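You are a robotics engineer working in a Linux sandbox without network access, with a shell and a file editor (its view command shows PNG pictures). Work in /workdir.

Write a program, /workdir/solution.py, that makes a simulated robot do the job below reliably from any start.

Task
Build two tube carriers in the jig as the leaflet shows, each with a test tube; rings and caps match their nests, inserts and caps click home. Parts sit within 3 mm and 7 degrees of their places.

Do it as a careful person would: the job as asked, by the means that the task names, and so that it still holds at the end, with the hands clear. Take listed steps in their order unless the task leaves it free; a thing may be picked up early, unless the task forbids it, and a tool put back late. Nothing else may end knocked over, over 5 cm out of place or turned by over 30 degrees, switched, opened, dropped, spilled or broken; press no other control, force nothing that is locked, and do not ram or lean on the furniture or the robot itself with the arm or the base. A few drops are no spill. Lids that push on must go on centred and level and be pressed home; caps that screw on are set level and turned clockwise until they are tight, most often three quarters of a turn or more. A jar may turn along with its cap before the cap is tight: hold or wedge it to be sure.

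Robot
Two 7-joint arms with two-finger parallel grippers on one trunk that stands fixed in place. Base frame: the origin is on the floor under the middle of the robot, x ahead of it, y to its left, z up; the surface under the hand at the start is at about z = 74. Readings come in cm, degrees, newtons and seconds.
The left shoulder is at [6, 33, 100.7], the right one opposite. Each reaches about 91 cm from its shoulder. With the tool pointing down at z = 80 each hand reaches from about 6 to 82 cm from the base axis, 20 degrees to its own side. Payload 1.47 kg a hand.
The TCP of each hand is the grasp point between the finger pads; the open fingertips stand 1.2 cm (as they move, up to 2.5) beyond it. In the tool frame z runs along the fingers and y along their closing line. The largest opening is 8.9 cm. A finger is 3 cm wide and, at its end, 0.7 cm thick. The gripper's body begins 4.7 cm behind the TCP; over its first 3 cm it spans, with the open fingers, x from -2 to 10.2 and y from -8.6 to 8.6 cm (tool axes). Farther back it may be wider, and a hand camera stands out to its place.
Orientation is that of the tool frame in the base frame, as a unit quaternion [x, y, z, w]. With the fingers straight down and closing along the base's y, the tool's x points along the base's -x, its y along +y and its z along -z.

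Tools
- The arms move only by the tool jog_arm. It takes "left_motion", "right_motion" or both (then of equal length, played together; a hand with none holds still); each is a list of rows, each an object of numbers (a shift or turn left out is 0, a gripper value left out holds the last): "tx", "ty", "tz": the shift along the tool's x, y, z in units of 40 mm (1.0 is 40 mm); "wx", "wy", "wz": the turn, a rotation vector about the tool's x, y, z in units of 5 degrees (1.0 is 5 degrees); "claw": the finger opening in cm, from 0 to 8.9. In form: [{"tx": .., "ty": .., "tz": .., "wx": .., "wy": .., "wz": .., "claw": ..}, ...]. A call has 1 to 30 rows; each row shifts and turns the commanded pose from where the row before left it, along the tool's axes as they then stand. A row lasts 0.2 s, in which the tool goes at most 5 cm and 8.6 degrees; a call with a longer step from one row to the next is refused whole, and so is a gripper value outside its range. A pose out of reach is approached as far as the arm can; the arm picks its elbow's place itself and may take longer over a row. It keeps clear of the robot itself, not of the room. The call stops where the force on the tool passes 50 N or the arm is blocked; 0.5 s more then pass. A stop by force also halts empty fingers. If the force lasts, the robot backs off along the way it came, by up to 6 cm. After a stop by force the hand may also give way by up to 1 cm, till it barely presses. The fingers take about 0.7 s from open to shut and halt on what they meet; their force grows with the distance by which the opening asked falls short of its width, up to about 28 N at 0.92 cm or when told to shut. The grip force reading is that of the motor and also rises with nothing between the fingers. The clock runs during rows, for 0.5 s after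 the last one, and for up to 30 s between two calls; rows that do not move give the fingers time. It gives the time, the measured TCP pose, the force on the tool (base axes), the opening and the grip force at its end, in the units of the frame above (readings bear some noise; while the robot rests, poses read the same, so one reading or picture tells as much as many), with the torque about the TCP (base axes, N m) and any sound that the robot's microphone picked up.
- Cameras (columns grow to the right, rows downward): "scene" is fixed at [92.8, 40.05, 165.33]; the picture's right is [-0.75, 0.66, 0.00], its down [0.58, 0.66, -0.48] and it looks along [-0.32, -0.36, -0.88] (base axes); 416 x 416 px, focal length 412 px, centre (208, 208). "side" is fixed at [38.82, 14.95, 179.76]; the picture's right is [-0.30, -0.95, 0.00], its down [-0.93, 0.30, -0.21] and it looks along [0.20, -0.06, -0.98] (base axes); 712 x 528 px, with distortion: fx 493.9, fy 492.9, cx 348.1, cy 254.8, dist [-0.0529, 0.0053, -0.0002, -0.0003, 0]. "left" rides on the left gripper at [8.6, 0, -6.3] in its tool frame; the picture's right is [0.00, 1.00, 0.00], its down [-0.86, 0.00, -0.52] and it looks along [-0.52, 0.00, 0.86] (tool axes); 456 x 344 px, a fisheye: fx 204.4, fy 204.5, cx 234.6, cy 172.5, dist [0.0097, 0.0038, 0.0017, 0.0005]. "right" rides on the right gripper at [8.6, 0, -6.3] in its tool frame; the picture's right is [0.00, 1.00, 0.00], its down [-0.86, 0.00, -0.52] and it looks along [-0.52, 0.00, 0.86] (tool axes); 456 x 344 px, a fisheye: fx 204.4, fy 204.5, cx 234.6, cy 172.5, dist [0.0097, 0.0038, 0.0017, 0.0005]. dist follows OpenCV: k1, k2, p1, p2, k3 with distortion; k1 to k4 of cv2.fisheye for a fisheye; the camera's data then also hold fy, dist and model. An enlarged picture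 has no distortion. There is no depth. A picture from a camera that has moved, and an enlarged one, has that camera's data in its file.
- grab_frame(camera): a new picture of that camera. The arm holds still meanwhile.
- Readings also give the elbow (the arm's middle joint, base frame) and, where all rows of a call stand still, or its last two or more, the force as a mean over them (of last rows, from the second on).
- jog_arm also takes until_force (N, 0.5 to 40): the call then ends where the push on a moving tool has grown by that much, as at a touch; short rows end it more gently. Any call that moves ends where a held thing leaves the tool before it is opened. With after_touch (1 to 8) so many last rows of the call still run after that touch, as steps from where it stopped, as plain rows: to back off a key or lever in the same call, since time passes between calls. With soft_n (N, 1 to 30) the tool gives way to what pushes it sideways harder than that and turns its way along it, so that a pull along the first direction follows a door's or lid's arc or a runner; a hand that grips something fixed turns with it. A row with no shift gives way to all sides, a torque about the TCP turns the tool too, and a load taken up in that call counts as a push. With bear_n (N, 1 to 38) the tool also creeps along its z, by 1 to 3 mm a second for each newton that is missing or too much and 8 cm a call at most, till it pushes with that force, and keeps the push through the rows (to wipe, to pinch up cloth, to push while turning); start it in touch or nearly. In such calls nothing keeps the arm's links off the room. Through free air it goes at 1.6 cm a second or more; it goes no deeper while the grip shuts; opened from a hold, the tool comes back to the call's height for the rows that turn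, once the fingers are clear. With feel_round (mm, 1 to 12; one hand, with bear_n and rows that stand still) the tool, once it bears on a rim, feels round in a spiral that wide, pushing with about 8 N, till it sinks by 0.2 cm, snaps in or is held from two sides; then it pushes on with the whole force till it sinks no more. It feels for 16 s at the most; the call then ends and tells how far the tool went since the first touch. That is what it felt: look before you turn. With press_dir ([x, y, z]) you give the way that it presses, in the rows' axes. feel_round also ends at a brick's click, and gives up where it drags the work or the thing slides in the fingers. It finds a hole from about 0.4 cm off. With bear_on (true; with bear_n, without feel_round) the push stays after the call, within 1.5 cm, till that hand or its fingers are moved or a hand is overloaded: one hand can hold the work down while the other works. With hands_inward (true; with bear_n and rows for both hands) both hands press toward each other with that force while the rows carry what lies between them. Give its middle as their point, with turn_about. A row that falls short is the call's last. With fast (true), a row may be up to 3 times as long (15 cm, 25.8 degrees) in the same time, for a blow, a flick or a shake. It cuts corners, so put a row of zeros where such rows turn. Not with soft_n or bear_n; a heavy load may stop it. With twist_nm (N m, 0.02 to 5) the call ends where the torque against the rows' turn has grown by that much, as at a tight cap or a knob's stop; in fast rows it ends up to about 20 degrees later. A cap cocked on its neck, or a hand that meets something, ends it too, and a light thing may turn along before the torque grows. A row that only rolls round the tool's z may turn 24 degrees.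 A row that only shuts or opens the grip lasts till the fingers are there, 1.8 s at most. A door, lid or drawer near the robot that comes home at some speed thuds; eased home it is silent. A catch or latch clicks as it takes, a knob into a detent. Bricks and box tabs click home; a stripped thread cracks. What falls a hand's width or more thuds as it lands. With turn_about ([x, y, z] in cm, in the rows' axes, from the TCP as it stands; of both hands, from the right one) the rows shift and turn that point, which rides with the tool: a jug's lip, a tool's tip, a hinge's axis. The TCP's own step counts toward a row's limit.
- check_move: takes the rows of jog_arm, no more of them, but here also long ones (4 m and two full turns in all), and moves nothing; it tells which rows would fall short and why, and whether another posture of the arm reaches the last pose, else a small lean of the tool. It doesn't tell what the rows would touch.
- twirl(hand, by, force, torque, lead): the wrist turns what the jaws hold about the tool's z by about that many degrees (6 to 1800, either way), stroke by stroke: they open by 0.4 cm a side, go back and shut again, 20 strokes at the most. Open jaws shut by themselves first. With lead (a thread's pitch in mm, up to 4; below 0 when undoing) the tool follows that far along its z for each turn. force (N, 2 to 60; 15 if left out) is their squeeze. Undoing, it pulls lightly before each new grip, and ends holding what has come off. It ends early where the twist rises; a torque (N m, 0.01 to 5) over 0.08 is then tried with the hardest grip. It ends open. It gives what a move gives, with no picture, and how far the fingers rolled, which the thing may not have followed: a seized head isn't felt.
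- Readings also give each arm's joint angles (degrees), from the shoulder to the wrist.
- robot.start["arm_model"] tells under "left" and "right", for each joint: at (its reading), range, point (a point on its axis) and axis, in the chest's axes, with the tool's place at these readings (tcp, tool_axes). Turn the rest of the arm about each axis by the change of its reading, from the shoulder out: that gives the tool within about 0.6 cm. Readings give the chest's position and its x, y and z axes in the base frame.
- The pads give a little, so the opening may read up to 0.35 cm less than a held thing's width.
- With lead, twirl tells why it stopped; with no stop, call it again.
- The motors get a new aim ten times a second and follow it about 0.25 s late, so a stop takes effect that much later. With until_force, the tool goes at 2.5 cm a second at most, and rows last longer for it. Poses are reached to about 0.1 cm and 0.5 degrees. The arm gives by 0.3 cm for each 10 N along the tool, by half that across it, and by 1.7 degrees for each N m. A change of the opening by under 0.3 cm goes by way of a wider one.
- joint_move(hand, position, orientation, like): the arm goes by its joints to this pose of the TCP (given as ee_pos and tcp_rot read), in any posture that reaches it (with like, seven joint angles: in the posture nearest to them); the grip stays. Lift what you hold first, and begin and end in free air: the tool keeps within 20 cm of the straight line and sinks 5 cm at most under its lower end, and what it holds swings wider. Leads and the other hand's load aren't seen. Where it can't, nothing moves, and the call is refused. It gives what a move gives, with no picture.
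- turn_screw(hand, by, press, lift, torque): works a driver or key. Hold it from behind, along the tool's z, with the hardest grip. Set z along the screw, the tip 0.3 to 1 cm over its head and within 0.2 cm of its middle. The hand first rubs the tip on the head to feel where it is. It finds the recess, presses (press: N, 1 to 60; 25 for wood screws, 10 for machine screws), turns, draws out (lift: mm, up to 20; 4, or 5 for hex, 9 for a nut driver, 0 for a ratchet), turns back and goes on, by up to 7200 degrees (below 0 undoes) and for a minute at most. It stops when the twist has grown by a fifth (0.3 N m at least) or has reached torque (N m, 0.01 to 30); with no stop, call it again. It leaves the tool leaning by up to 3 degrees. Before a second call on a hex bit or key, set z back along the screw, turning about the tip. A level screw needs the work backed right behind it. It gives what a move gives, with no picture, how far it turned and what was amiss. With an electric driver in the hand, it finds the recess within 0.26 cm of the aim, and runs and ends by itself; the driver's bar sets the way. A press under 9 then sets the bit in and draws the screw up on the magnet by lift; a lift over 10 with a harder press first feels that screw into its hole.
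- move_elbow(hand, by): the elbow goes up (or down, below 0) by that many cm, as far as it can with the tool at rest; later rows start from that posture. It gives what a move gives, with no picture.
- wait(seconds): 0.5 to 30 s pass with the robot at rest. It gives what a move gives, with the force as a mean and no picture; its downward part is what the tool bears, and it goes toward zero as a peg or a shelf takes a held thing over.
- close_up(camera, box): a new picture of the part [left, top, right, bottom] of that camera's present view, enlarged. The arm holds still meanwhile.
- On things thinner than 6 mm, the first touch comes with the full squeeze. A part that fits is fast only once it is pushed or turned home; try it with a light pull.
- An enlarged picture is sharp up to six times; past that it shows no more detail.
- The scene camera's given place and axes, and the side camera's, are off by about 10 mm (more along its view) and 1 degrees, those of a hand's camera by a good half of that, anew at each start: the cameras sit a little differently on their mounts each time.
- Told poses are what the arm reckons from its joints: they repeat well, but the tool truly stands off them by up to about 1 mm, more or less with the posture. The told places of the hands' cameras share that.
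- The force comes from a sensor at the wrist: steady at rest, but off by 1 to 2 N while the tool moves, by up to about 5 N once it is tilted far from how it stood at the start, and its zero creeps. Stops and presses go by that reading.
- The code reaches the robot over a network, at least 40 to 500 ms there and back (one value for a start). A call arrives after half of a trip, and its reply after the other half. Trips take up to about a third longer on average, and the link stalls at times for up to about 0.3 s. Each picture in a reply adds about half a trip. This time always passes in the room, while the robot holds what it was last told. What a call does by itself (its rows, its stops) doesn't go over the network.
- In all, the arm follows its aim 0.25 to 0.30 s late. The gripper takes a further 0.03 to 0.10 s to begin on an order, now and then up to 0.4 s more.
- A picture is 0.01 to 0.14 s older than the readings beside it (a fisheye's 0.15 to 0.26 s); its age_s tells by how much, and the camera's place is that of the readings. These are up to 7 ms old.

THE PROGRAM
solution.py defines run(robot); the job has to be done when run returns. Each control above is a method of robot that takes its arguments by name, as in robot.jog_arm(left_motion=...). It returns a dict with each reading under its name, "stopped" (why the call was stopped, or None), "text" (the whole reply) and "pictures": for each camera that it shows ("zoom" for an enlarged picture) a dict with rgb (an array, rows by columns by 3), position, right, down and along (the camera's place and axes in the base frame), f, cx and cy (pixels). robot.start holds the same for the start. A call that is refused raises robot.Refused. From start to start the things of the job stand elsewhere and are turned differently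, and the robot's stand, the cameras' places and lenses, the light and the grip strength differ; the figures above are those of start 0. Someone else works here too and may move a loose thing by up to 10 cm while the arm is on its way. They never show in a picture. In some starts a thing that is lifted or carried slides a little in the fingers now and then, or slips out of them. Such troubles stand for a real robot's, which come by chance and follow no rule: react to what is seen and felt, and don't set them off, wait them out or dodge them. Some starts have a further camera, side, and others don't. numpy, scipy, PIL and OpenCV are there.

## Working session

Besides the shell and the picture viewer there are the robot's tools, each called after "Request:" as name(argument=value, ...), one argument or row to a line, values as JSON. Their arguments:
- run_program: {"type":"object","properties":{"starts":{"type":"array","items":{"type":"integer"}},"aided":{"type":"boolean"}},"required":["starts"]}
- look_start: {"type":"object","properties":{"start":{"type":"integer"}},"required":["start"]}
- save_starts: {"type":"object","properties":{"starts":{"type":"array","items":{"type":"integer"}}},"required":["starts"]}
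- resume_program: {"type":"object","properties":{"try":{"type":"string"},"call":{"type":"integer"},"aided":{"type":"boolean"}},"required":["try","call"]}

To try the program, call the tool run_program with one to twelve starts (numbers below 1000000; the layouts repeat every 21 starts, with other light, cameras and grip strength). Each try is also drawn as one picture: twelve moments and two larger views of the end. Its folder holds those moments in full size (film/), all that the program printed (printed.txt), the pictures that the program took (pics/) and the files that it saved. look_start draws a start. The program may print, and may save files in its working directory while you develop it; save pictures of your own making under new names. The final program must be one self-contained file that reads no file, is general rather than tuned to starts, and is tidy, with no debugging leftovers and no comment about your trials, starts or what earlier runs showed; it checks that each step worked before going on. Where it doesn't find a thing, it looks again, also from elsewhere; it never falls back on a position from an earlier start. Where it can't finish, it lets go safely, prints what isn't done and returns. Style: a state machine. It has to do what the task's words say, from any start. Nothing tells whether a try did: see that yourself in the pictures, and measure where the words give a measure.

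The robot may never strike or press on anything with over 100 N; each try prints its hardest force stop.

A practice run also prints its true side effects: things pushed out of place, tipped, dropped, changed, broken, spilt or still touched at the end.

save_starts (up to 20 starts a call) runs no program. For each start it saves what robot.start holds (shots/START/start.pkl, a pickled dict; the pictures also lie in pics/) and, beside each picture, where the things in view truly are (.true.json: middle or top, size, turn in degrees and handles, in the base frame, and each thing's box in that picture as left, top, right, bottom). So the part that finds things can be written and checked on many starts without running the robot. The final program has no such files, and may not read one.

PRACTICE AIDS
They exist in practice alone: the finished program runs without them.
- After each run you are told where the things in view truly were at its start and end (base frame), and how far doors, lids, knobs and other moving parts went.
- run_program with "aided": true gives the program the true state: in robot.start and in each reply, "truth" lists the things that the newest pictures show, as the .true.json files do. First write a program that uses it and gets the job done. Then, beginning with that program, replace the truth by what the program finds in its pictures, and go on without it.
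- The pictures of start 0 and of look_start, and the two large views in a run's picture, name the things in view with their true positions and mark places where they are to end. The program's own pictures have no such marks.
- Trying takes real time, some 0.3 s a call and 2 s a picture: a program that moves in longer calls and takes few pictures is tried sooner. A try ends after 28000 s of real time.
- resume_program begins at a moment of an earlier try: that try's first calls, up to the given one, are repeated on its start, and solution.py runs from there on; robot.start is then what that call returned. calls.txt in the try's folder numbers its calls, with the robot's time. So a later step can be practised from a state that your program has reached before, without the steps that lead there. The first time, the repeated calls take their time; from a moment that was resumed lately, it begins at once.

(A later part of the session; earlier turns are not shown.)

```bash
cd /workdir && ls && cat mk.sh && wc -l src/*.py && cat src/10_head.py src/20_shape.py src/25_parts.py
```

```text
calib2.pkl
calib2.py
calib3.py
calib_shapes.py
dev.py
e1.py
e2.py
e3.py
e4.py
e5.py
e6.py
e7.py
lib0.py
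mk.sh
mont.py
pics
runs
sdata.py
shots
solution.py
src
start0
t.py
tail.py
tool_list.py
truth.py
v
#!/bin/bash
cd /workdir; cat src/*.py tail.py > solution.py; python3 -m pyflakes solution.py 2>/dev/null | head; python3 -c "import ast;ast.parse(open('solution.py').read())"
   57 src/10_head.py
  171 src/20_shape.py
   59 src/25_parts.py
  210 src/30_view.py
  221 src/40_hand.py
  139 src/50_bench.py
  136 src/55_search.py
  185 src/60_plan.py
  332 src/70_builder.py
 1510 total
"""Builds two tube carriers in the jig.

Every part is a solid of revolution, so its pose is a point (the middle of its underside) and an axis.
The hand cameras find the parts by fitting such models to the edges in their pictures.
A state machine then fetches the parts in the leaflet's order, seats each one and checks it.
Lengths are in cm, forces in N and angles in degrees.
"""
import itertools
from collections import Counter
from dataclasses import dataclass, field
from enum import Enum, auto

import cv2
import numpy as np
from scipy.optimize import least_squares
from scipy.spatial.transform import Rotation

UP = np.array([0.0, 0.0, 1.0])
TABLE = 74.0


def unit(v):
    v = np.asarray(v, float)
    return v / np.maximum(np.linalg.norm(v, axis=-1, keepdims=True), 1e-9)


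def level(heading):
    """The horizontal unit vector with this heading."""
    return np.array([np.cos(np.radians(heading)), np.sin(np.radians(heading)), 0.0])


def heading_of(v):
    return np.degrees(np.arctan2(v[1], v[0]))


def angle_between(a, b):
    return np.degrees(np.arccos(np.clip(unit(a) @ unit(b), -1, 1)))


def apart(a, b):
    """The horizontal distance between two points."""
    return float(np.hypot(*(a - b)[:2]))


def wrap(angle):
    return (angle + 180) % 360 - 180


def frame_about(axis, toward):
    """Columns x, y, z with z along the axis and x as near to `toward` as it can be."""
    x = toward - axis * (toward @ axis)
    if np.linalg.norm(x) < 1e-6:
        x = np.cross(axis, [0.6, 0.8, 0.1])
    x = unit(x)
    return np.column_stack([x, np.cross(axis, x), axis])


# ---------------------------------------------------------------- shapes

def circle(radius, height, spacing):
    turn = np.linspace(0, 2 * np.pi, max(6, int(2 * np.pi * radius / spacing)), endpoint=False)
    return np.column_stack([radius * np.cos(turn), radius * np.sin(turn), np.full(len(turn), height)])


class Shape:
    """A solid of revolution. Its profile lists (radius, height), anticlockwise round the material."""

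    CELL = 0.01

    def __init__(self, profile, opaque=None, round_end=0.0):
        self.profile = np.array(profile, float)
        self.radius, self.height = self.profile.max(0)
        self.round_end = round_end
        self.clear = opaque is not None
        self.opaque = np.array(opaque if self.clear else profile, float)
        section = np.zeros((int(self.height / self.CELL) + 9, int(self.radius / self.CELL) + 9), np.uint8)
        cv2.fillPoly(section, [np.round(self.opaque / self.CELL).astype(np.int32) + [0, 4]], 1)
        section[:4] = 0
        self.section = cv2.erode(section, np.ones((4, 4), np.uint8), borderType=cv2.BORDER_REPLICATE) > 0
        self.skin = np.vstack([circle(r, z, 0.3) for a, b in zip(self.profile, np.roll(self.profile, -1, 0))
                               if b[1] >= a[1] for r, z in np.linspace(a, b, int(np.linalg.norm(b - a) / 0.4) + 2)])

    def width_at(self, height):
        return 2 * np.hypot(*self.skin[abs(self.skin[:, 2] - height) < 0.3, :2].T).max()

    def hides(self, points, eye):
        """Which lines from the points to the eye pass through the material (all in the shape's frame)."""
        way = unit(eye - points)
        middle = np.array([0, 0, self.height / 2])
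        reach = np.hypot(self.radius, self.height / 2)
        nearest = ((middle - points) * way).sum(1)
        steps = np.maximum(nearest - reach, 0.03)[:, None] + np.arange(0, 2 * reach, 0.05)
        x, y, z = (points[:, None, k] + steps * way[:, None, k] for k in range(3))
        rows = np.clip((z / self.CELL + 4.5).astype(int), 0, self.section.shape[0] - 1)
        columns = np.minimum((np.hypot(x, y) / self.CELL + 0.5).astype(int), self.section.shape[1] - 1)
        return self.section[rows, columns].any(1)

    def edges(self, eye, spacing):
        """Points, tangents and weights of the edges seen from the eye, which lies in the x-z plane."""
        a, b = self.profile, np.roll(self.profile, -1, 0)
        normals = unit(np.column_stack([b[:, 1] - a[:, 1], a[:, 0] - b[:, 0]]))
        found = []
        for i, (r, z) in enumerate(a):
            before, after = normals[i - 1], normals[i]
            if r > 0 and z > self.round_end - 1e-6 and (z > self.round_end or not self.round_end):
                count = max(10, int(2 * np.pi * r / spacing))
                turn = (np.arange(count) + 0.5) * 2 * np.pi / count
                c, s = np.cos(turn), np.sin(turn)
                facing = [n[0] * (eye[0] * c - r) + n[1] * (eye[2] - z) > 0 for n in (before, after)]
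                outer = before[0] * after[1] - before[1] * after[0] > 0
                weight = np.where(facing[0] != facing[1], 1.0 if outer else 0.0, 0.4 * facing[0])
                if self.clear:
                    weight = np.full(count, 1.0 if np.isclose(self.opaque[:, 1], z).any() else 0.4)
                found.append(np.column_stack([r * c, r * s, np.full(count, z), -s, c, 0 * c, weight]))
            length = np.linalg.norm(b[i] - a[i])
            if after[0] > 0.5 and length > 0.25 and eye[0] > 1e-3:
                c = (r - after[1] * (eye[2] - z) / after[0]) / eye[0]
                if abs(c) < 0.98:
                    count = max(1, int(length / spacing))
                    along = a[i] + np.outer((np.arange(count) + 0.5) / count, b[i] - a[i])
                    slope = unit(b[i] - a[i])
                    for s in (np.sqrt(1 - c * c), -np.sqrt(1 - c * c)):
                        rest = np.tile([slope[0] * c, slope[0] * s, slope[1], 1.0], (count, 1))
                        found.append(np.column_stack([along[:, 0] * c, along[:, 0] * s, along[:, 1], rest]))
        if self.round_end:
            found.append(self._round_outline(eye, spacing))
        found = np.vstack(found)
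        found = found[found[:, 6] > 0]
        found = found[~self.hides(found[:, :3], eye)]
        return found[:, :3], found[:, 3:6], found[:, 6]

    def _round_outline(self, eye, spacing):
        r = self.round_end
        middle = np.array([0, 0, r])
        x, y, z = frame_about(unit(eye - middle), UP).T
        sine = r / np.linalg.norm(eye - middle)
        turn = np.arange(0, 2 * np.pi, min(spacing / r, 0.6))[:, None]
        points = middle + r * (sine * z + np.sqrt(1 - sine ** 2) * (np.cos(turn) * x + np.sin(turn) * y))
        outline = np.column_stack([points, np.cos(turn) * y - np.sin(turn) * x, np.full(len(turn), 0.7)])
        return outline[points[:, 2] < r]

    def faces(self, eye, spacing):
        """Points on the opaque surface that the eye sees."""
        found = []
        for a, b in zip(self.opaque, np.roll(self.opaque, -1, 0)):
            length = np.linalg.norm(b - a)
            if length < 0.08 or max(a[0], b[0]) == 0:
                continue
            normal = np.array([b[1] - a[1], a[0] - b[0]]) / length
            count = max(1, int(length / spacing))
            for r, z in a + np.outer((np.arange(count) + 0.5) / count, b - a):
                points = circle(r, z, spacing)
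                outward = points * [normal[0] / r, normal[0] / r, 0] + normal[1] * UP
                found.append(np.column_stack([points, (unit(eye - points) * outward).sum(1)]))
        found = np.vstack(found)
        found = found[~self.hides(found[:, :3], eye)]
        return found[found[:, 3] >= min(0.25, np.percentile(found[:, 3], 75)), :3]


@dataclass
class Solid:
    """A shape at a pose: `base` is the middle of its underside, `axis` points to its top."""

    shape: Shape
    base: np.ndarray
    axis: np.ndarray = field(default_factory=UP.copy)

    def at(self, height):
        return self.base + height * self.axis

    @property
    def middle(self):
        return self.at(self.shape.height / 2)

    def moved(self, shift):
        return Solid(self.shape, self.base + shift, self.axis)

    def skin(self):
        return self.base + self.shape.skin @ frame_about(self.axis, level(0)).T

    def hides(self, points, eye):
        frame = frame_about(self.axis, eye - self.base)
        return self.shape.hides((points - self.base) @ frame, (eye - self.base) @ frame)

    def edges(self, eye, spacing):
        frame = frame_about(self.axis, eye - self.base)
        points, tangents, weights = self.shape.edges((eye - self.base) @ frame, spacing)
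        return self.base + points @ frame.T, tangents @ frame.T, weights

    def faces(self, eye, spacing):
        frame = frame_about(self.axis, eye - self.base)
        return self.base + self.shape.faces((eye - self.base) @ frame, spacing) @ frame.T


@dataclass
class Block:
    """A box with the corners `low` and `high` in the frame that `origin` and `axes` give."""

    origin: np.ndarray
    axes: np.ndarray
    low: np.ndarray
    high: np.ndarray

    def hides(self, points, eye):
        start, way = (points - self.origin) @ self.axes, (eye - points) @ self.axes + 1e-9
        one, other = (self.low - start) / way, (self.high - start) / way
        enter, leave = np.minimum(one, other).max(1), np.maximum(one, other).min(1)
        return (enter < leave) & (leave > 0) & (enter < 1)

    def covers(self, point, margin=0.0):
        """Whether a level block lies over or under the point."""
        place = ((point - self.origin) @ self.axes)[:2]
        return bool(np.all((place > self.low[:2] - margin) & (place < self.high[:2] + margin)))

    def top(self, spacing, rim=np.inf):
        """Points on the upper face, up to `rim` from its border."""
        x, y = (np.linspace(a, b, int((b - a) / spacing) + 2) for a, b in zip(self.low[:2], self.high[:2]))
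        points = np.array(list(itertools.product(x, y, self.high[2:])))
        inward = np.minimum(points - self.low, self.high - points)[:, :2].min(1)
        return self.origin + points[inward <= rim] @ self.axes.T


def slab(middle, heading, size, height):
    """A level block on the table."""
    half = np.array(size) / 2
    return Block(np.array([*middle[:2], TABLE]), frame_about(UP, level(heading)), np.array([*-half, 0]), np.array([*half, height]))


# ---------------------------------------------------------------- the kit

TRAY_FLOOR, TRAY_RIM, TRAY_SIZE = 0.4, 1.0, (21.0, 19.0)
JIG_TOP, JIG_SIZE, NEST_GAP = 1.7, (16.0, 8.8), 8.0
NEST = Shape([(1.91, 0), (2.345, 0), (2.345, 0.39), (2.012, 0.39), (1.91, 0.275)])
HOLDER = Shape([(0.74, 0), (0.96, 0), (0.96, 2.4), (0.74, 2.4)])
LEAFLET_LEAN, LEAFLET_LENGTH, LEAFLET_DEPTH = 28.0, 31.0, 19.0


@dataclass(eq=False)
class Kind:
    """One sort of part. Heights count from its underside."""

    name: str
    shape: Shape
    colours: tuple       # the colours that it comes in
    grip: float          # the height at which the pads take it
    depth: float         # how far the fingertips reach below that
    width: float         # its thickness there
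    side_grip: float     # the height at which they take it when it lies on its side
    seat: float          # its height over the nest's floor when seated
    entry: float         # how far above the seat it first meets the stack
    guide: str           # the part that it fits onto
    clicks: bool = False
    symmetric: bool = False

    @property
    def postures(self):
        return ("upright", "lying") if self.symmetric or self.shape.round_end else ("upright", "lying", "inverted")

    def colour_for(self, nest_colour):
        return nest_colour if nest_colour in self.colours else self.colours[0]


KINDS = {kind.name: kind for kind in [
    Kind("foot", Shape([(0, 0), (1.872, 0), (1.872, 0.3), (1.715, 0.3), (1.715, 0.6), (1.872, 0.6), (1.872, 0.9),
                        (0.6, 0.9), (0.6, 1.58), (0.478, 1.7), (0, 1.7)]),
         ("white",), 1.33, 0.31, 1.2, 0.45, 0.0, 0.4, "nest"),
    Kind("ballast ring", Shape([(0.69, 0), (1.2, 0), (1.24, 0.04), (1.24, 0.75), (1.2, 0.79), (0.69, 0.79),
                                (0.638, 0.74), (0.638, 0.05)]),
         ("steel",), 0.45, 0.33, 2.48, 0.4, 0.9, 0.8, "foot", symmetric=True),
    Kind("body", Shape([(1.384, 0), (1.634, 0), (1.634, 3.43), (1.484, 3.58), (1.055, 3.58), (0.955, 3.433),
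                        (0.955, 0.83), (1.279, 0.83), (1.279, 0.154)]),
         ("white",), 2.6, 0.8, 3.2, 2.9, 0.9, 0.8, "ballast ring"),
    Kind("marker ring", Shape([(1.743, 0), (1.835, 0), (1.877, 0.042), (1.877, 1.056), (1.835, 1.098),
                               (1.743, 1.098), (1.701, 1.056), (1.701, 0.042)]),
         ("yellow", "blue"), 0.6, 0.42, 3.76, 0.55, 0.9, 3.6, "body", symmetric=True),
    Kind("insert", Shape([(0, 0), (0.817, 0), (0.917, 0.147), (0.917, 2.8), (1.334, 2.8), (1.334, 3.43), (1.263, 3.5),
                          (0.855, 3.5), (0.695, 3.265), (0.695, 0.3), (0, 0.3)]),
         ("red",), 3.18, 0.28, 2.65, 3.15, 1.7, 2.8, "body", clicks=True),
    Kind("tube", Shape([(0, 0), (0.45, 0.19), (0.638, 0.638), (0.638, 3.343), (0.638, 5.98), (0.638, 7.5), (0, 7.5)],
                       opaque=[(0.57, 3.343), (0.638, 3.343), (0.638, 5.98), (0.57, 5.98)], round_end=0.638),
         ("white",), 6.75, 0.7, 1.27, 6.7, 2.0, 3.2, "insert"),
    Kind("cap", Shape([(0.735, 0), (0.846, 0), (0.846, 1.395), (0.705, 1.546), (0, 1.546), (0, 1.42), (0.677, 1.42),
                       (0.677, 0.1)]),
         ("yellow", "blue"), 0.85, 0.55, 1.68, 0.8, 8.1, 1.4, "tube", clicks=True),
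]}
```

```bash
cd /workdir && cat src/30_view.py src/40_hand.py
```

```text
# ---------------------------------------------------------------- pictures

COLOURS = {
    "table": lambda warm, green, light: (abs(warm) < 0.1) & (abs(green) < 0.08),
    "white": lambda warm, green, light: (abs(warm - 0.26) < 0.19) & (abs(green) < 0.14) & (light > -0.5),
    "steel": lambda warm, green, light: (abs(warm - 0.2) < 0.22) & (abs(green) < 0.14),
    "black": lambda warm, green, light: (abs(warm - 0.2) < 0.22) & (abs(green) < 0.14) & (light < -0.1),
    "red": lambda warm, green, light: (warm > 0.6) & (green < -0.2),
    "yellow": lambda warm, green, light: (warm > 0.5) & (green > 0.03),
    "blue": lambda warm, green, light: warm < -0.16,
}


@dataclass
class Camera:
    """What has been learnt about a hand camera: its mount's error (shift, turn) and how it renders the table."""

    mount: np.ndarray = field(default_factory=lambda: np.zeros(6))
    table_colour: np.ndarray = None


class View:
    """One picture of a hand camera, with the camera's pose corrected by its mount's error."""

    def __init__(self, picture, camera, blockers=()):
        self.camera = camera
        self.rgb = np.asarray(picture["rgb"])
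        self.size = np.array(self.rgb.shape[1::-1])
        self.told_eye = np.array(picture["position"], float)
        told = np.column_stack([picture["right"], picture["down"], picture["along"]])
        self.told_axes = Rotation.from_matrix(told).as_matrix()
        self.focal = np.array([picture["f"], picture.get("fy", picture["f"])], float)
        self.centre = np.array([picture["cx"], picture["cy"]], float) - 0.5
        self.bend = np.array(picture["dist"], float) if picture.get("model") == "fisheye" else None
        self.blockers = list(blockers)
        self.correct(camera.mount)
        self.smooth = cv2.GaussianBlur(np.sqrt(self.rgb.astype(np.float32) + 8), (0, 0), 0.8)
        self._slopes = {}

    def correct(self, mount):
        self.eye = self.told_eye + self.told_axes @ mount[:3]
        self.axes = self.told_axes @ Rotation.from_rotvec(mount[3:]).as_matrix()

    def _bent(self, angle):
        return angle * (1 + sum(k * angle ** (2 * i + 2) for i, k in enumerate(self.bend)))

    def project(self, points):
        p = (points - self.eye) @ self.axes
        if self.bend is None:
            return self.centre + self.focal * p[..., :2] / np.maximum(p[..., 2:], 1e-3)
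        off = np.maximum(np.linalg.norm(p[..., :2], axis=-1, keepdims=True), 1e-9)
        return self.centre + self.focal * p[..., :2] / off * self._bent(np.arctan2(off, p[..., 2:]))

    def rays(self, pixels):
        p = (np.asarray(pixels, float) - self.centre) / self.focal
        if self.bend is None:
            return unit(np.concatenate([p, np.ones_like(p[..., :1])], -1)) @ self.axes.T
        off = np.maximum(np.linalg.norm(p, axis=-1, keepdims=True), 1e-9)
        angle = off
        for _ in range(5):
            angle = angle * off / self._bent(angle)
        return np.concatenate([p / off * np.sin(angle), np.cos(angle)], -1) @ self.axes.T

    def on_level(self, pixels, height):
        """Where the pixels' rays meet the horizontal plane at this height."""
        rays = self.rays(pixels)
        return self.eye + rays * (height - self.eye[2]) / np.minimum(rays[..., 2:], -1e-3)

    def pixel_size(self, point):
        """The length that one pixel covers at the point."""
        across = frame_about(unit(point - self.eye), self.axes[:, 0]).T[:2] * 0.1
        return 0.1 / np.linalg.norm(self.project(point + across) - self.project(point), axis=1).mean()

    def shows(self, points, blockers=(), margin=3):
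        pixels = self.project(points)
        shown = ((pixels >= margin) & (pixels <= self.size - 1 - margin)).all(-1)
        for blocker in [*self.blockers, *blockers]:
            shown &= ~blocker.hides(points, self.eye)
        return shown

    def sample(self, image, pixels):
        pixels = np.asarray(pixels, np.float32)
        grid = pixels if pixels.ndim == 3 else pixels[None]
        values = cv2.remap(image, grid, None, cv2.INTER_LINEAR, borderMode=cv2.BORDER_REPLICATE)
        return values if pixels.ndim == 3 else values[0]

    def tints(self, pixels):
        """How much warmer, greener and lighter than the table the pixels are, as logarithms."""
        ratio = np.log(self.sample(self.smooth, pixels) ** 2 / (self.camera.table_colour + 8))
        red, green, blue = np.moveaxis(ratio, -1, 0)
        return red - blue, green - (red + blue) / 2, (red + green + blue) / 3

    def coloured(self, pixels, colour):
        return COLOURS[colour](*self.tints(pixels))

    def slopes(self, shrink):
        """Edge directions as double-angle vectors of length 0 to 1, and the slope of the picture's grain."""
        if shrink not in self._slopes:
            image = self.smooth
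            if shrink > 1:
                image = image[:len(image) // shrink * shrink, :image.shape[1] // shrink * shrink]
                image = cv2.resize(image, None, fx=1 / shrink, fy=1 / shrink, interpolation=cv2.INTER_AREA)
                image = cv2.GaussianBlur(image, (0, 0), 0.7)
            gx, gy = cv2.Scharr(image, -1, 1, 0) / 32, cv2.Scharr(image, -1, 0, 1) / 32
            xx, yy, xy = (gx * gx).sum(2), (gy * gy).sum(2), (gx * gy).sum(2)
            power = xx + yy + 1e-9
            grain = max(float(np.sqrt(np.percentile(power[power > 1e-6], 40))), 0.02)
            strength = np.sqrt(power) / (np.sqrt(power) + 4 * grain) / power
            self._slopes[shrink] = np.dstack([(xx - yy) * strength, 2 * xy * strength]), grain
        return self._slopes[shrink]


@dataclass
class Fit:
    """A solid as fitted to a picture. `quality` is the share of its edges in view that the picture bears out."""

    solid: Solid
    quality: float
    in_view: float
    information: np.ndarray


def outline(view, solid, blockers=(), pitch=4.0):
    """The solid's edge points that the view shows, their normals in the picture, their weights and their share."""
    points, tangents, weights = solid.edges(view.eye, pitch * view.pixel_size(solid.middle))
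    shown = view.shows(points, blockers)
    share = weights[shown].sum() / max(weights.sum(), 1e-9)
    points, tangents, weights = points[shown], tangents[shown], weights[shown]
    along = view.project(points + 0.01 * tangents) - view.project(points)
    length = np.linalg.norm(along, axis=1)
    weights = weights * np.minimum(length / 0.01 * view.pixel_size(solid.middle), 1)
    normals = unit(along[:, ::-1] * [1, -1])
    alike = (normals @ normals.T) ** 8 @ weights
    return points, normals, weights * (alike.mean() / (alike + 1e-9)) ** 0.8 if len(points) else weights, share


def slide(view, solid, reach, blockers=(), peaks=1):
    """Slides the solid's outline over the picture by up to `reach` and returns (score, solid) at the best matches."""
    pixel = view.pixel_size(solid.middle)
    shrink = int(np.clip(0.03 / pixel + 0.5, 1, 3))
    points, normals, weights, _ = outline(view, solid, blockers, 2.5 * shrink)
    if len(points) < 8:
        return []
    slopes, _ = view.slopes(shrink)
    span = int(reach / pixel / shrink) + 1
    padded = cv2.copyMakeBorder(slopes, *[span + 1] * 4, cv2.BORDER_CONSTANT)
    cells = np.round((view.project(points) + 0.5) / shrink - 0.5).astype(int)
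    corner = cells.min(0)
    pattern = np.zeros((*(cells.max(0) - corner + 1)[::-1], 2), np.float32)
    double = np.column_stack([normals[:, 0] ** 2 - normals[:, 1] ** 2, 2 * normals.prod(1)])
    np.add.at(pattern, tuple((cells - corner).T[::-1]), double * weights[:, None] / weights.sum())
    (x, y), (rows, columns) = corner + 1, pattern.shape[:2]
    scores = cv2.matchTemplate(padded[y:y + rows + 2 * span, x:x + columns + 2 * span], pattern, cv2.TM_CCORR)
    found = []
    for _ in range(peaks):
        _, score, _, best = cv2.minMaxLoc(scores)
        cv2.circle(scores, best, 3, -1.0, -1)
        pixels = view.project(solid.middle) + (np.array(best) - span) * shrink
        found.append((score, solid.moved(view.on_level(pixels, solid.middle[2]) - solid.middle)))
    return found


def nearest_edges(view, pixels, normals, width):
    """For each pixel, how far along its normal the best edge lies, and how sure that is (0 to 1)."""
    span = int(2.2 * width) + 2
    steps = np.arange(-span, span + 1)
    lines = pixels[:, None] + steps[None, :, None] * normals[:, None]
    along = normals[:, None, ::-1] * [1.2, -1.2]
    colours = sum(view.sample(view.smooth, lines + side * along) for side in (-1, 0, 1)) / 3
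    slope = np.linalg.norm(colours[:, 2:] - colours[:, :-2], axis=2) / 2
    left, middle, right = slope[:, :-2], slope[:, 1:-1], slope[:, 2:]
    offsets = steps[2:-2] + np.clip(0.5 * (right - left) / np.maximum(2 * middle - left - right, 1e-6), -0.5, 0.5)
    grain = view.slopes(1)[1]
    sure = np.where((middle >= left) & (middle > right), middle ** 2 / (middle ** 2 + (2.2 * grain) ** 2), 0)
    best = (sure * np.sqrt(middle) * np.exp(-0.5 * (offsets / width) ** 2)).argmax(1)[:, None]
    return np.take_along_axis(offsets, best, 1)[:, 0], np.take_along_axis(sure, best, 1)[:, 0]


def refine(view, solid, spread, blockers=(), axes=np.eye(3), expected=None, widths=(3, 2.2, 1.6, 1.2, 1.0, 1.0)):
    """Fits the solid to the edges near its outline.

    `spread` tells how far it may be from `expected`: three shifts along and three turns about `axes`.
    """
    expected = expected or solid
    prior = 1 / (np.array(spread, float) * ([1] * 3 + [np.pi / 180] * 3) + 1e-6) ** 2
    pixel = view.pixel_size(solid.middle)
    pitch = float(np.clip(0.05 / pixel, 1.5, 4))
    for turn, width in enumerate(widths):
        if turn % 3 == 0:
            points, normals, weights, share = outline(view, solid, blockers, pitch)
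            if len(points) < 8:
                return Fit(solid, 0.0, 0.0, np.eye(3))
        pixels = view.project(points)
        offsets, sure = nearest_edges(view, pixels, normals, width)
        pull = np.column_stack([((view.project(points + 0.01 * e) - pixels) * normals).sum(1) / 0.01 for e in np.eye(3)])
        rates = np.hstack([pull @ axes, np.cross(points - solid.middle, pull) @ axes])
        strayed = np.concatenate([(solid.middle - expected.middle) @ axes, np.cross(expected.axis, solid.axis) @ axes])
        step = np.zeros(6)
        for _ in range(3):
            trust = weights * sure / (1 + ((offsets - rates @ step) / (0.7 * width)) ** 2) ** 2
            trust = trust * min(1.0, 40 / max(trust.sum(), 1e-9))
            information = rates.T @ (rates * trust[:, None])
            step = np.linalg.solve(information + np.diag(prior), rates.T @ (trust * offsets) - prior * strayed)
        rotation, middle = Rotation.from_rotvec(axes @ step[3:]), solid.middle
        points = middle + axes @ step[:3] + rotation.apply(points - middle)
        solid = Solid(solid.shape, middle + axes @ step[:3] + rotation.apply(solid.base - middle), rotation.apply(solid.axis))
    borne = sure * np.exp(-0.5 * ((offsets - rates @ step) / 0.9) ** 2)
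    return Fit(solid, float(weights @ borne / weights.sum()), float(share), axes @ information[:3, :3] @ axes.T)


# ---------------------------------------------------------------- hands

PAD = 1.5            # half the width of a finger
RELEASE = 1.0        # how much wider than a part the fingers open to let it go


def tip_depth(opening):
    """How far the fingertips stand beyond the TCP at this opening."""
    return float(np.interp(opening, [0, 2, 3, 4, 5, 7, 8.9], [2.5, 2.55, 2.53, 2.45, 2.33, 1.9, 1.25]))


def finger_boxes(opening):
    tip, half = tip_depth(opening), opening / 2
    knuckle = 5.3 + 0.4 * opening
    one_side = [([-PAD, half, tip - 4.2], [PAD, half + 0.7, tip]),
                ([-PAD, half, -4.7], [PAD, half + 1.5, tip - 1.0]),
                ([-1.3, half, -8.5], [1.3, (half + knuckle) / 2 + 0.9, tip - 4.6]),
                ([-1.3, half, -8.5], [1.3, knuckle, tip - 5.6])]
    mirrored = [([a[0], -b[1], a[2]], [b[0], -a[1], b[2]]) for a, b in one_side]
    return np.array(one_side + mirrored)


def hand_boxes(opening):
    """Boxes round the fingers, the gripper's body, the camera with its boom and the wrist, in the tool's frame."""
    rest = [([-2.9, -5.3, -10], [2.9, 5.3, -4.4]), ([-6.1, -2.1, -12], [0, 2.1, -7.9]),
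            ([7.4, -1.5, -10], [11.0, 1.5, -6.2]), ([2, -0.7, -13], [8, 0.7, -8.2]), ([-5, -5.3, -30], [5, 5.3, -10])]
    return np.concatenate([finger_boxes(opening), np.array(rest, float)])


def tool_axes(heading, tilt):
    """The tool's axes with a level closing line. The camera looks along `heading`; a tilt below 0 raises it."""
    ahead, angle = level(heading), np.radians(tilt)
    z = np.sin(angle) * ahead - np.cos(angle) * UP
    x = -np.cos(angle) * ahead - np.sin(angle) * UP
    return np.column_stack([x, np.cross(z, x), z])


@dataclass
class Pose:
    """A pose of the tool."""

    point: np.ndarray
    heading: float
    tilt: float

    @property
    def axes(self):
        return tool_axes(self.heading, self.tilt)

    def moved(self, shift):
        return Pose(self.point + shift, self.heading, self.tilt)


def into_tool(solid, point, axes):
    return Solid(solid.shape, (solid.base - point) @ axes, solid.axis @ axes)


def out_of_tool(solid, point, axes):
    return Solid(solid.shape, point + axes @ solid.base, axes @ solid.axis)


class Link:
    """The connection to the robot and its newest readings."""

    def __init__(self, robot):
        self.robot, self.readings = robot, robot.start

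    def play(self, motions, **limits):
        """Plays the rows of one hand or of both. Tells whether they ran through without a stop."""
        count = max(map(len, motions.values()))
        for first in range(0, count, 30):
            rows = {f"{side}_motion": (rows + [{}] * count)[first:min(first + 30, count)] for side, rows in motions.items()}
            self.readings = self.robot.jog_arm(**rows, **limits)
            if self.readings["stopped"]:
                return False
        return True


class Hand:
    """One arm with its gripper and camera."""

    MAX_TWIST = 145

    def __init__(self, link, side):
        self.link, self.side = link, side
        self.sign = 1 if side == "left" else -1
        start = link.robot.start
        model = start["arm_model"][side]
        joints, tcp = np.array(model["point"]), np.array(model["tcp"])
        tool_z = np.array(model["tool_axes"])[2]
        self.shoulder = np.array(start["chest position"]) + joints[1]
        self.span = np.linalg.norm(joints[3] - joints[1]) + np.linalg.norm(joints[5] - joints[3])
        self.wrist_back = (tcp - joints[5]) @ tool_z
        self.wrist_aside = np.linalg.norm(np.cross(tcp - joints[5], tool_z))
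        self.roll_sign = -np.sign(np.array(model["axis"][6]) @ tool_z)
        self.camera = Camera()
        self.lens = View(start["pictures"][side], self.camera)
        self.lens_mount = ((self.lens.told_eye - self.point) @ self.axes, self.axes.T @ self.lens.told_axes)

    def read(self, name):
        return self.link.readings[f"{self.side}_{name}"]

    @property
    def point(self):
        return np.array(self.read("ee_pos"), float)

    @property
    def axes(self):
        return Rotation.from_quat(self.read("tcp_rot")).as_matrix()

    @property
    def opening(self):
        return float(self.read("width"))

    @property
    def force(self):
        return np.array(self.read("contact_force"), float)

    @property
    def pose(self):
        x, y, z = self.axes.T
        return Pose(self.point, heading_of(y) - 90, np.degrees(np.arctan2(-x[2], -z[2])))

    def bearing(self, point):
        return heading_of(point - self.shoulder)

    def twist(self, pose):
        """About the angle of the wrist's last joint in this pose: 0 with the camera on the far side."""
        return wrap(pose.heading - self.bearing(pose.point) - 180)

    def slack(self, pose):
        """How much farther the arm could stretch in this pose."""
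        z = pose.axes[:, 2]
        to_wrist = pose.point - self.wrist_back * z - self.shoulder
        along = to_wrist @ z
        return self.span - np.hypot(along, np.linalg.norm(to_wrist - along * z) - self.wrist_aside)

    def reaches(self, pose):
        return self.slack(pose) > 1.0 and abs(self.twist(pose)) < self.MAX_TWIST and apart(pose.point, self.shoulder) > 20

    def route(self, start, goal):
        """Poses on the way to the goal, with the wrist turning within its range and the arm within its reach."""
        joint = self.roll_sign * self.read("joint angles")[6]
        twist = joint + wrap(self.twist(start) - joint)
        first = twist + self.bearing(start.point) + 180
        last = self.twist(goal) + self.bearing(goal.point) + 180
        rows = max(np.linalg.norm(goal.point - start.point) / 4.2, np.hypot(last - first, goal.tilt - start.tilt) / 7.8)
        poses = []
        for share in ramp(rows):
            pose = Pose(start.point + share * (goal.point - start.point), first + share * (last - first),
                        start.tilt + share * (goal.tilt - start.tilt))
            short = min(self.slack(start), self.slack(goal), 1.0) - self.slack(pose)
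            poses.append(pose.moved(-max(short, 0) * level(self.bearing(pose.point))))
        return poses

    def rows(self, poses, opening=None):
        """The rows of jog_arm that lead from the present pose through these poses."""
        point, axes, rows = self.point, self.axes, []
        for pose in poses:
            turn = Rotation.from_matrix(axes.T @ pose.axes).as_rotvec()
            shift = pose.point - point
            count = int(max(np.linalg.norm(shift) / 4.9, np.degrees(np.linalg.norm(turn)) / 8.5)) + 1
            for _ in range(count):
                rows.append(row(shift / count @ axes, turn / count))
                axes = axes @ Rotation.from_rotvec(turn / count).as_matrix()
            point = pose.point
        if opening is not None:
            rows[-1 if opening > self.opening else len(rows) // 2]["claw"] = float(np.clip(opening, 0, 8.9))
        return rows

    def play(self, rows, **limits):
        return self.link.play({self.side: rows}, **limits)

    def shift(self, *ways, step=2.0, **limits):
        """Moves straight along each of the ways in turn, without turning. Tells whether it got through."""
        shares = [np.diff(ramp(np.linalg.norm(way) / step), prepend=0) for way in ways]
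        return self.play([row(share * way @ self.axes) for way, some in zip(ways, shares) for share in some], **limits)

    def grip(self, opening):
        self.play([{"claw": float(np.clip(opening, 0, 8.9))}])

    def fingers(self):
        margin = np.array([0.1, 0.03, 0.1])
        return [Block(self.point, self.axes, low - margin, high + margin) for low, high in finger_boxes(self.opening + 0.1)]

    def look(self, points=None):
        """A new picture: the camera's whole view, or the part of it round the points, enlarged."""
        if points is None:
            picture = self.link.robot.grab_frame(camera=self.side)["pictures"][self.side]
        else:
            self.lens.told_eye = self.point + self.axes @ self.lens_mount[0]
            self.lens.told_axes = self.axes @ self.lens_mount[1]
            self.lens.correct(self.camera.mount)
            pixels = np.clip(self.lens.project(np.asarray(points)), 0, self.lens.size - 1)
            half = np.maximum((pixels.max(0) - pixels.min(0)) / 2, 36)
            middle = np.clip((pixels.max(0) + pixels.min(0)) / 2, half, self.lens.size - half)
            box = [int(v) for v in np.concatenate([middle - half, middle + half])]
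            picture = self.link.robot.close_up(camera=self.side, box=box)["pictures"]["zoom"]
        return View(picture, self.camera, self.fingers())


def row(shift, turn=np.zeros(3)):
    """A row of jog_arm for a shift (cm) and a turn (radians) in the tool's frame."""
    return dict(zip(("tx", "ty", "tz", "wx", "wy", "wz"), map(float, [*shift / 4, *np.degrees(turn) / 5])))


def ramp(rows):
    """Shares of the way, row by row, for a move of `rows` rows at full speed that starts and ends gently."""
    count = int(np.ceil(rows))
    speeds = np.ones(1) if rows < 0.35 else np.array([0.45, *[1.0] * max(count - 1, 0), 0.55])
    return np.cumsum(speeds) / speeds.sum()


def straight(start, goal, step):
    """Poses along a straight line, about `step` apart."""
    turn = wrap(goal.heading - start.heading)
    return [Pose(start.point + share * (goal.point - start.point), start.heading + share * turn,
                 start.tilt + share * (goal.tilt - start.tilt))
            for share in ramp(np.linalg.norm(goal.point - start.point) / step)]
```

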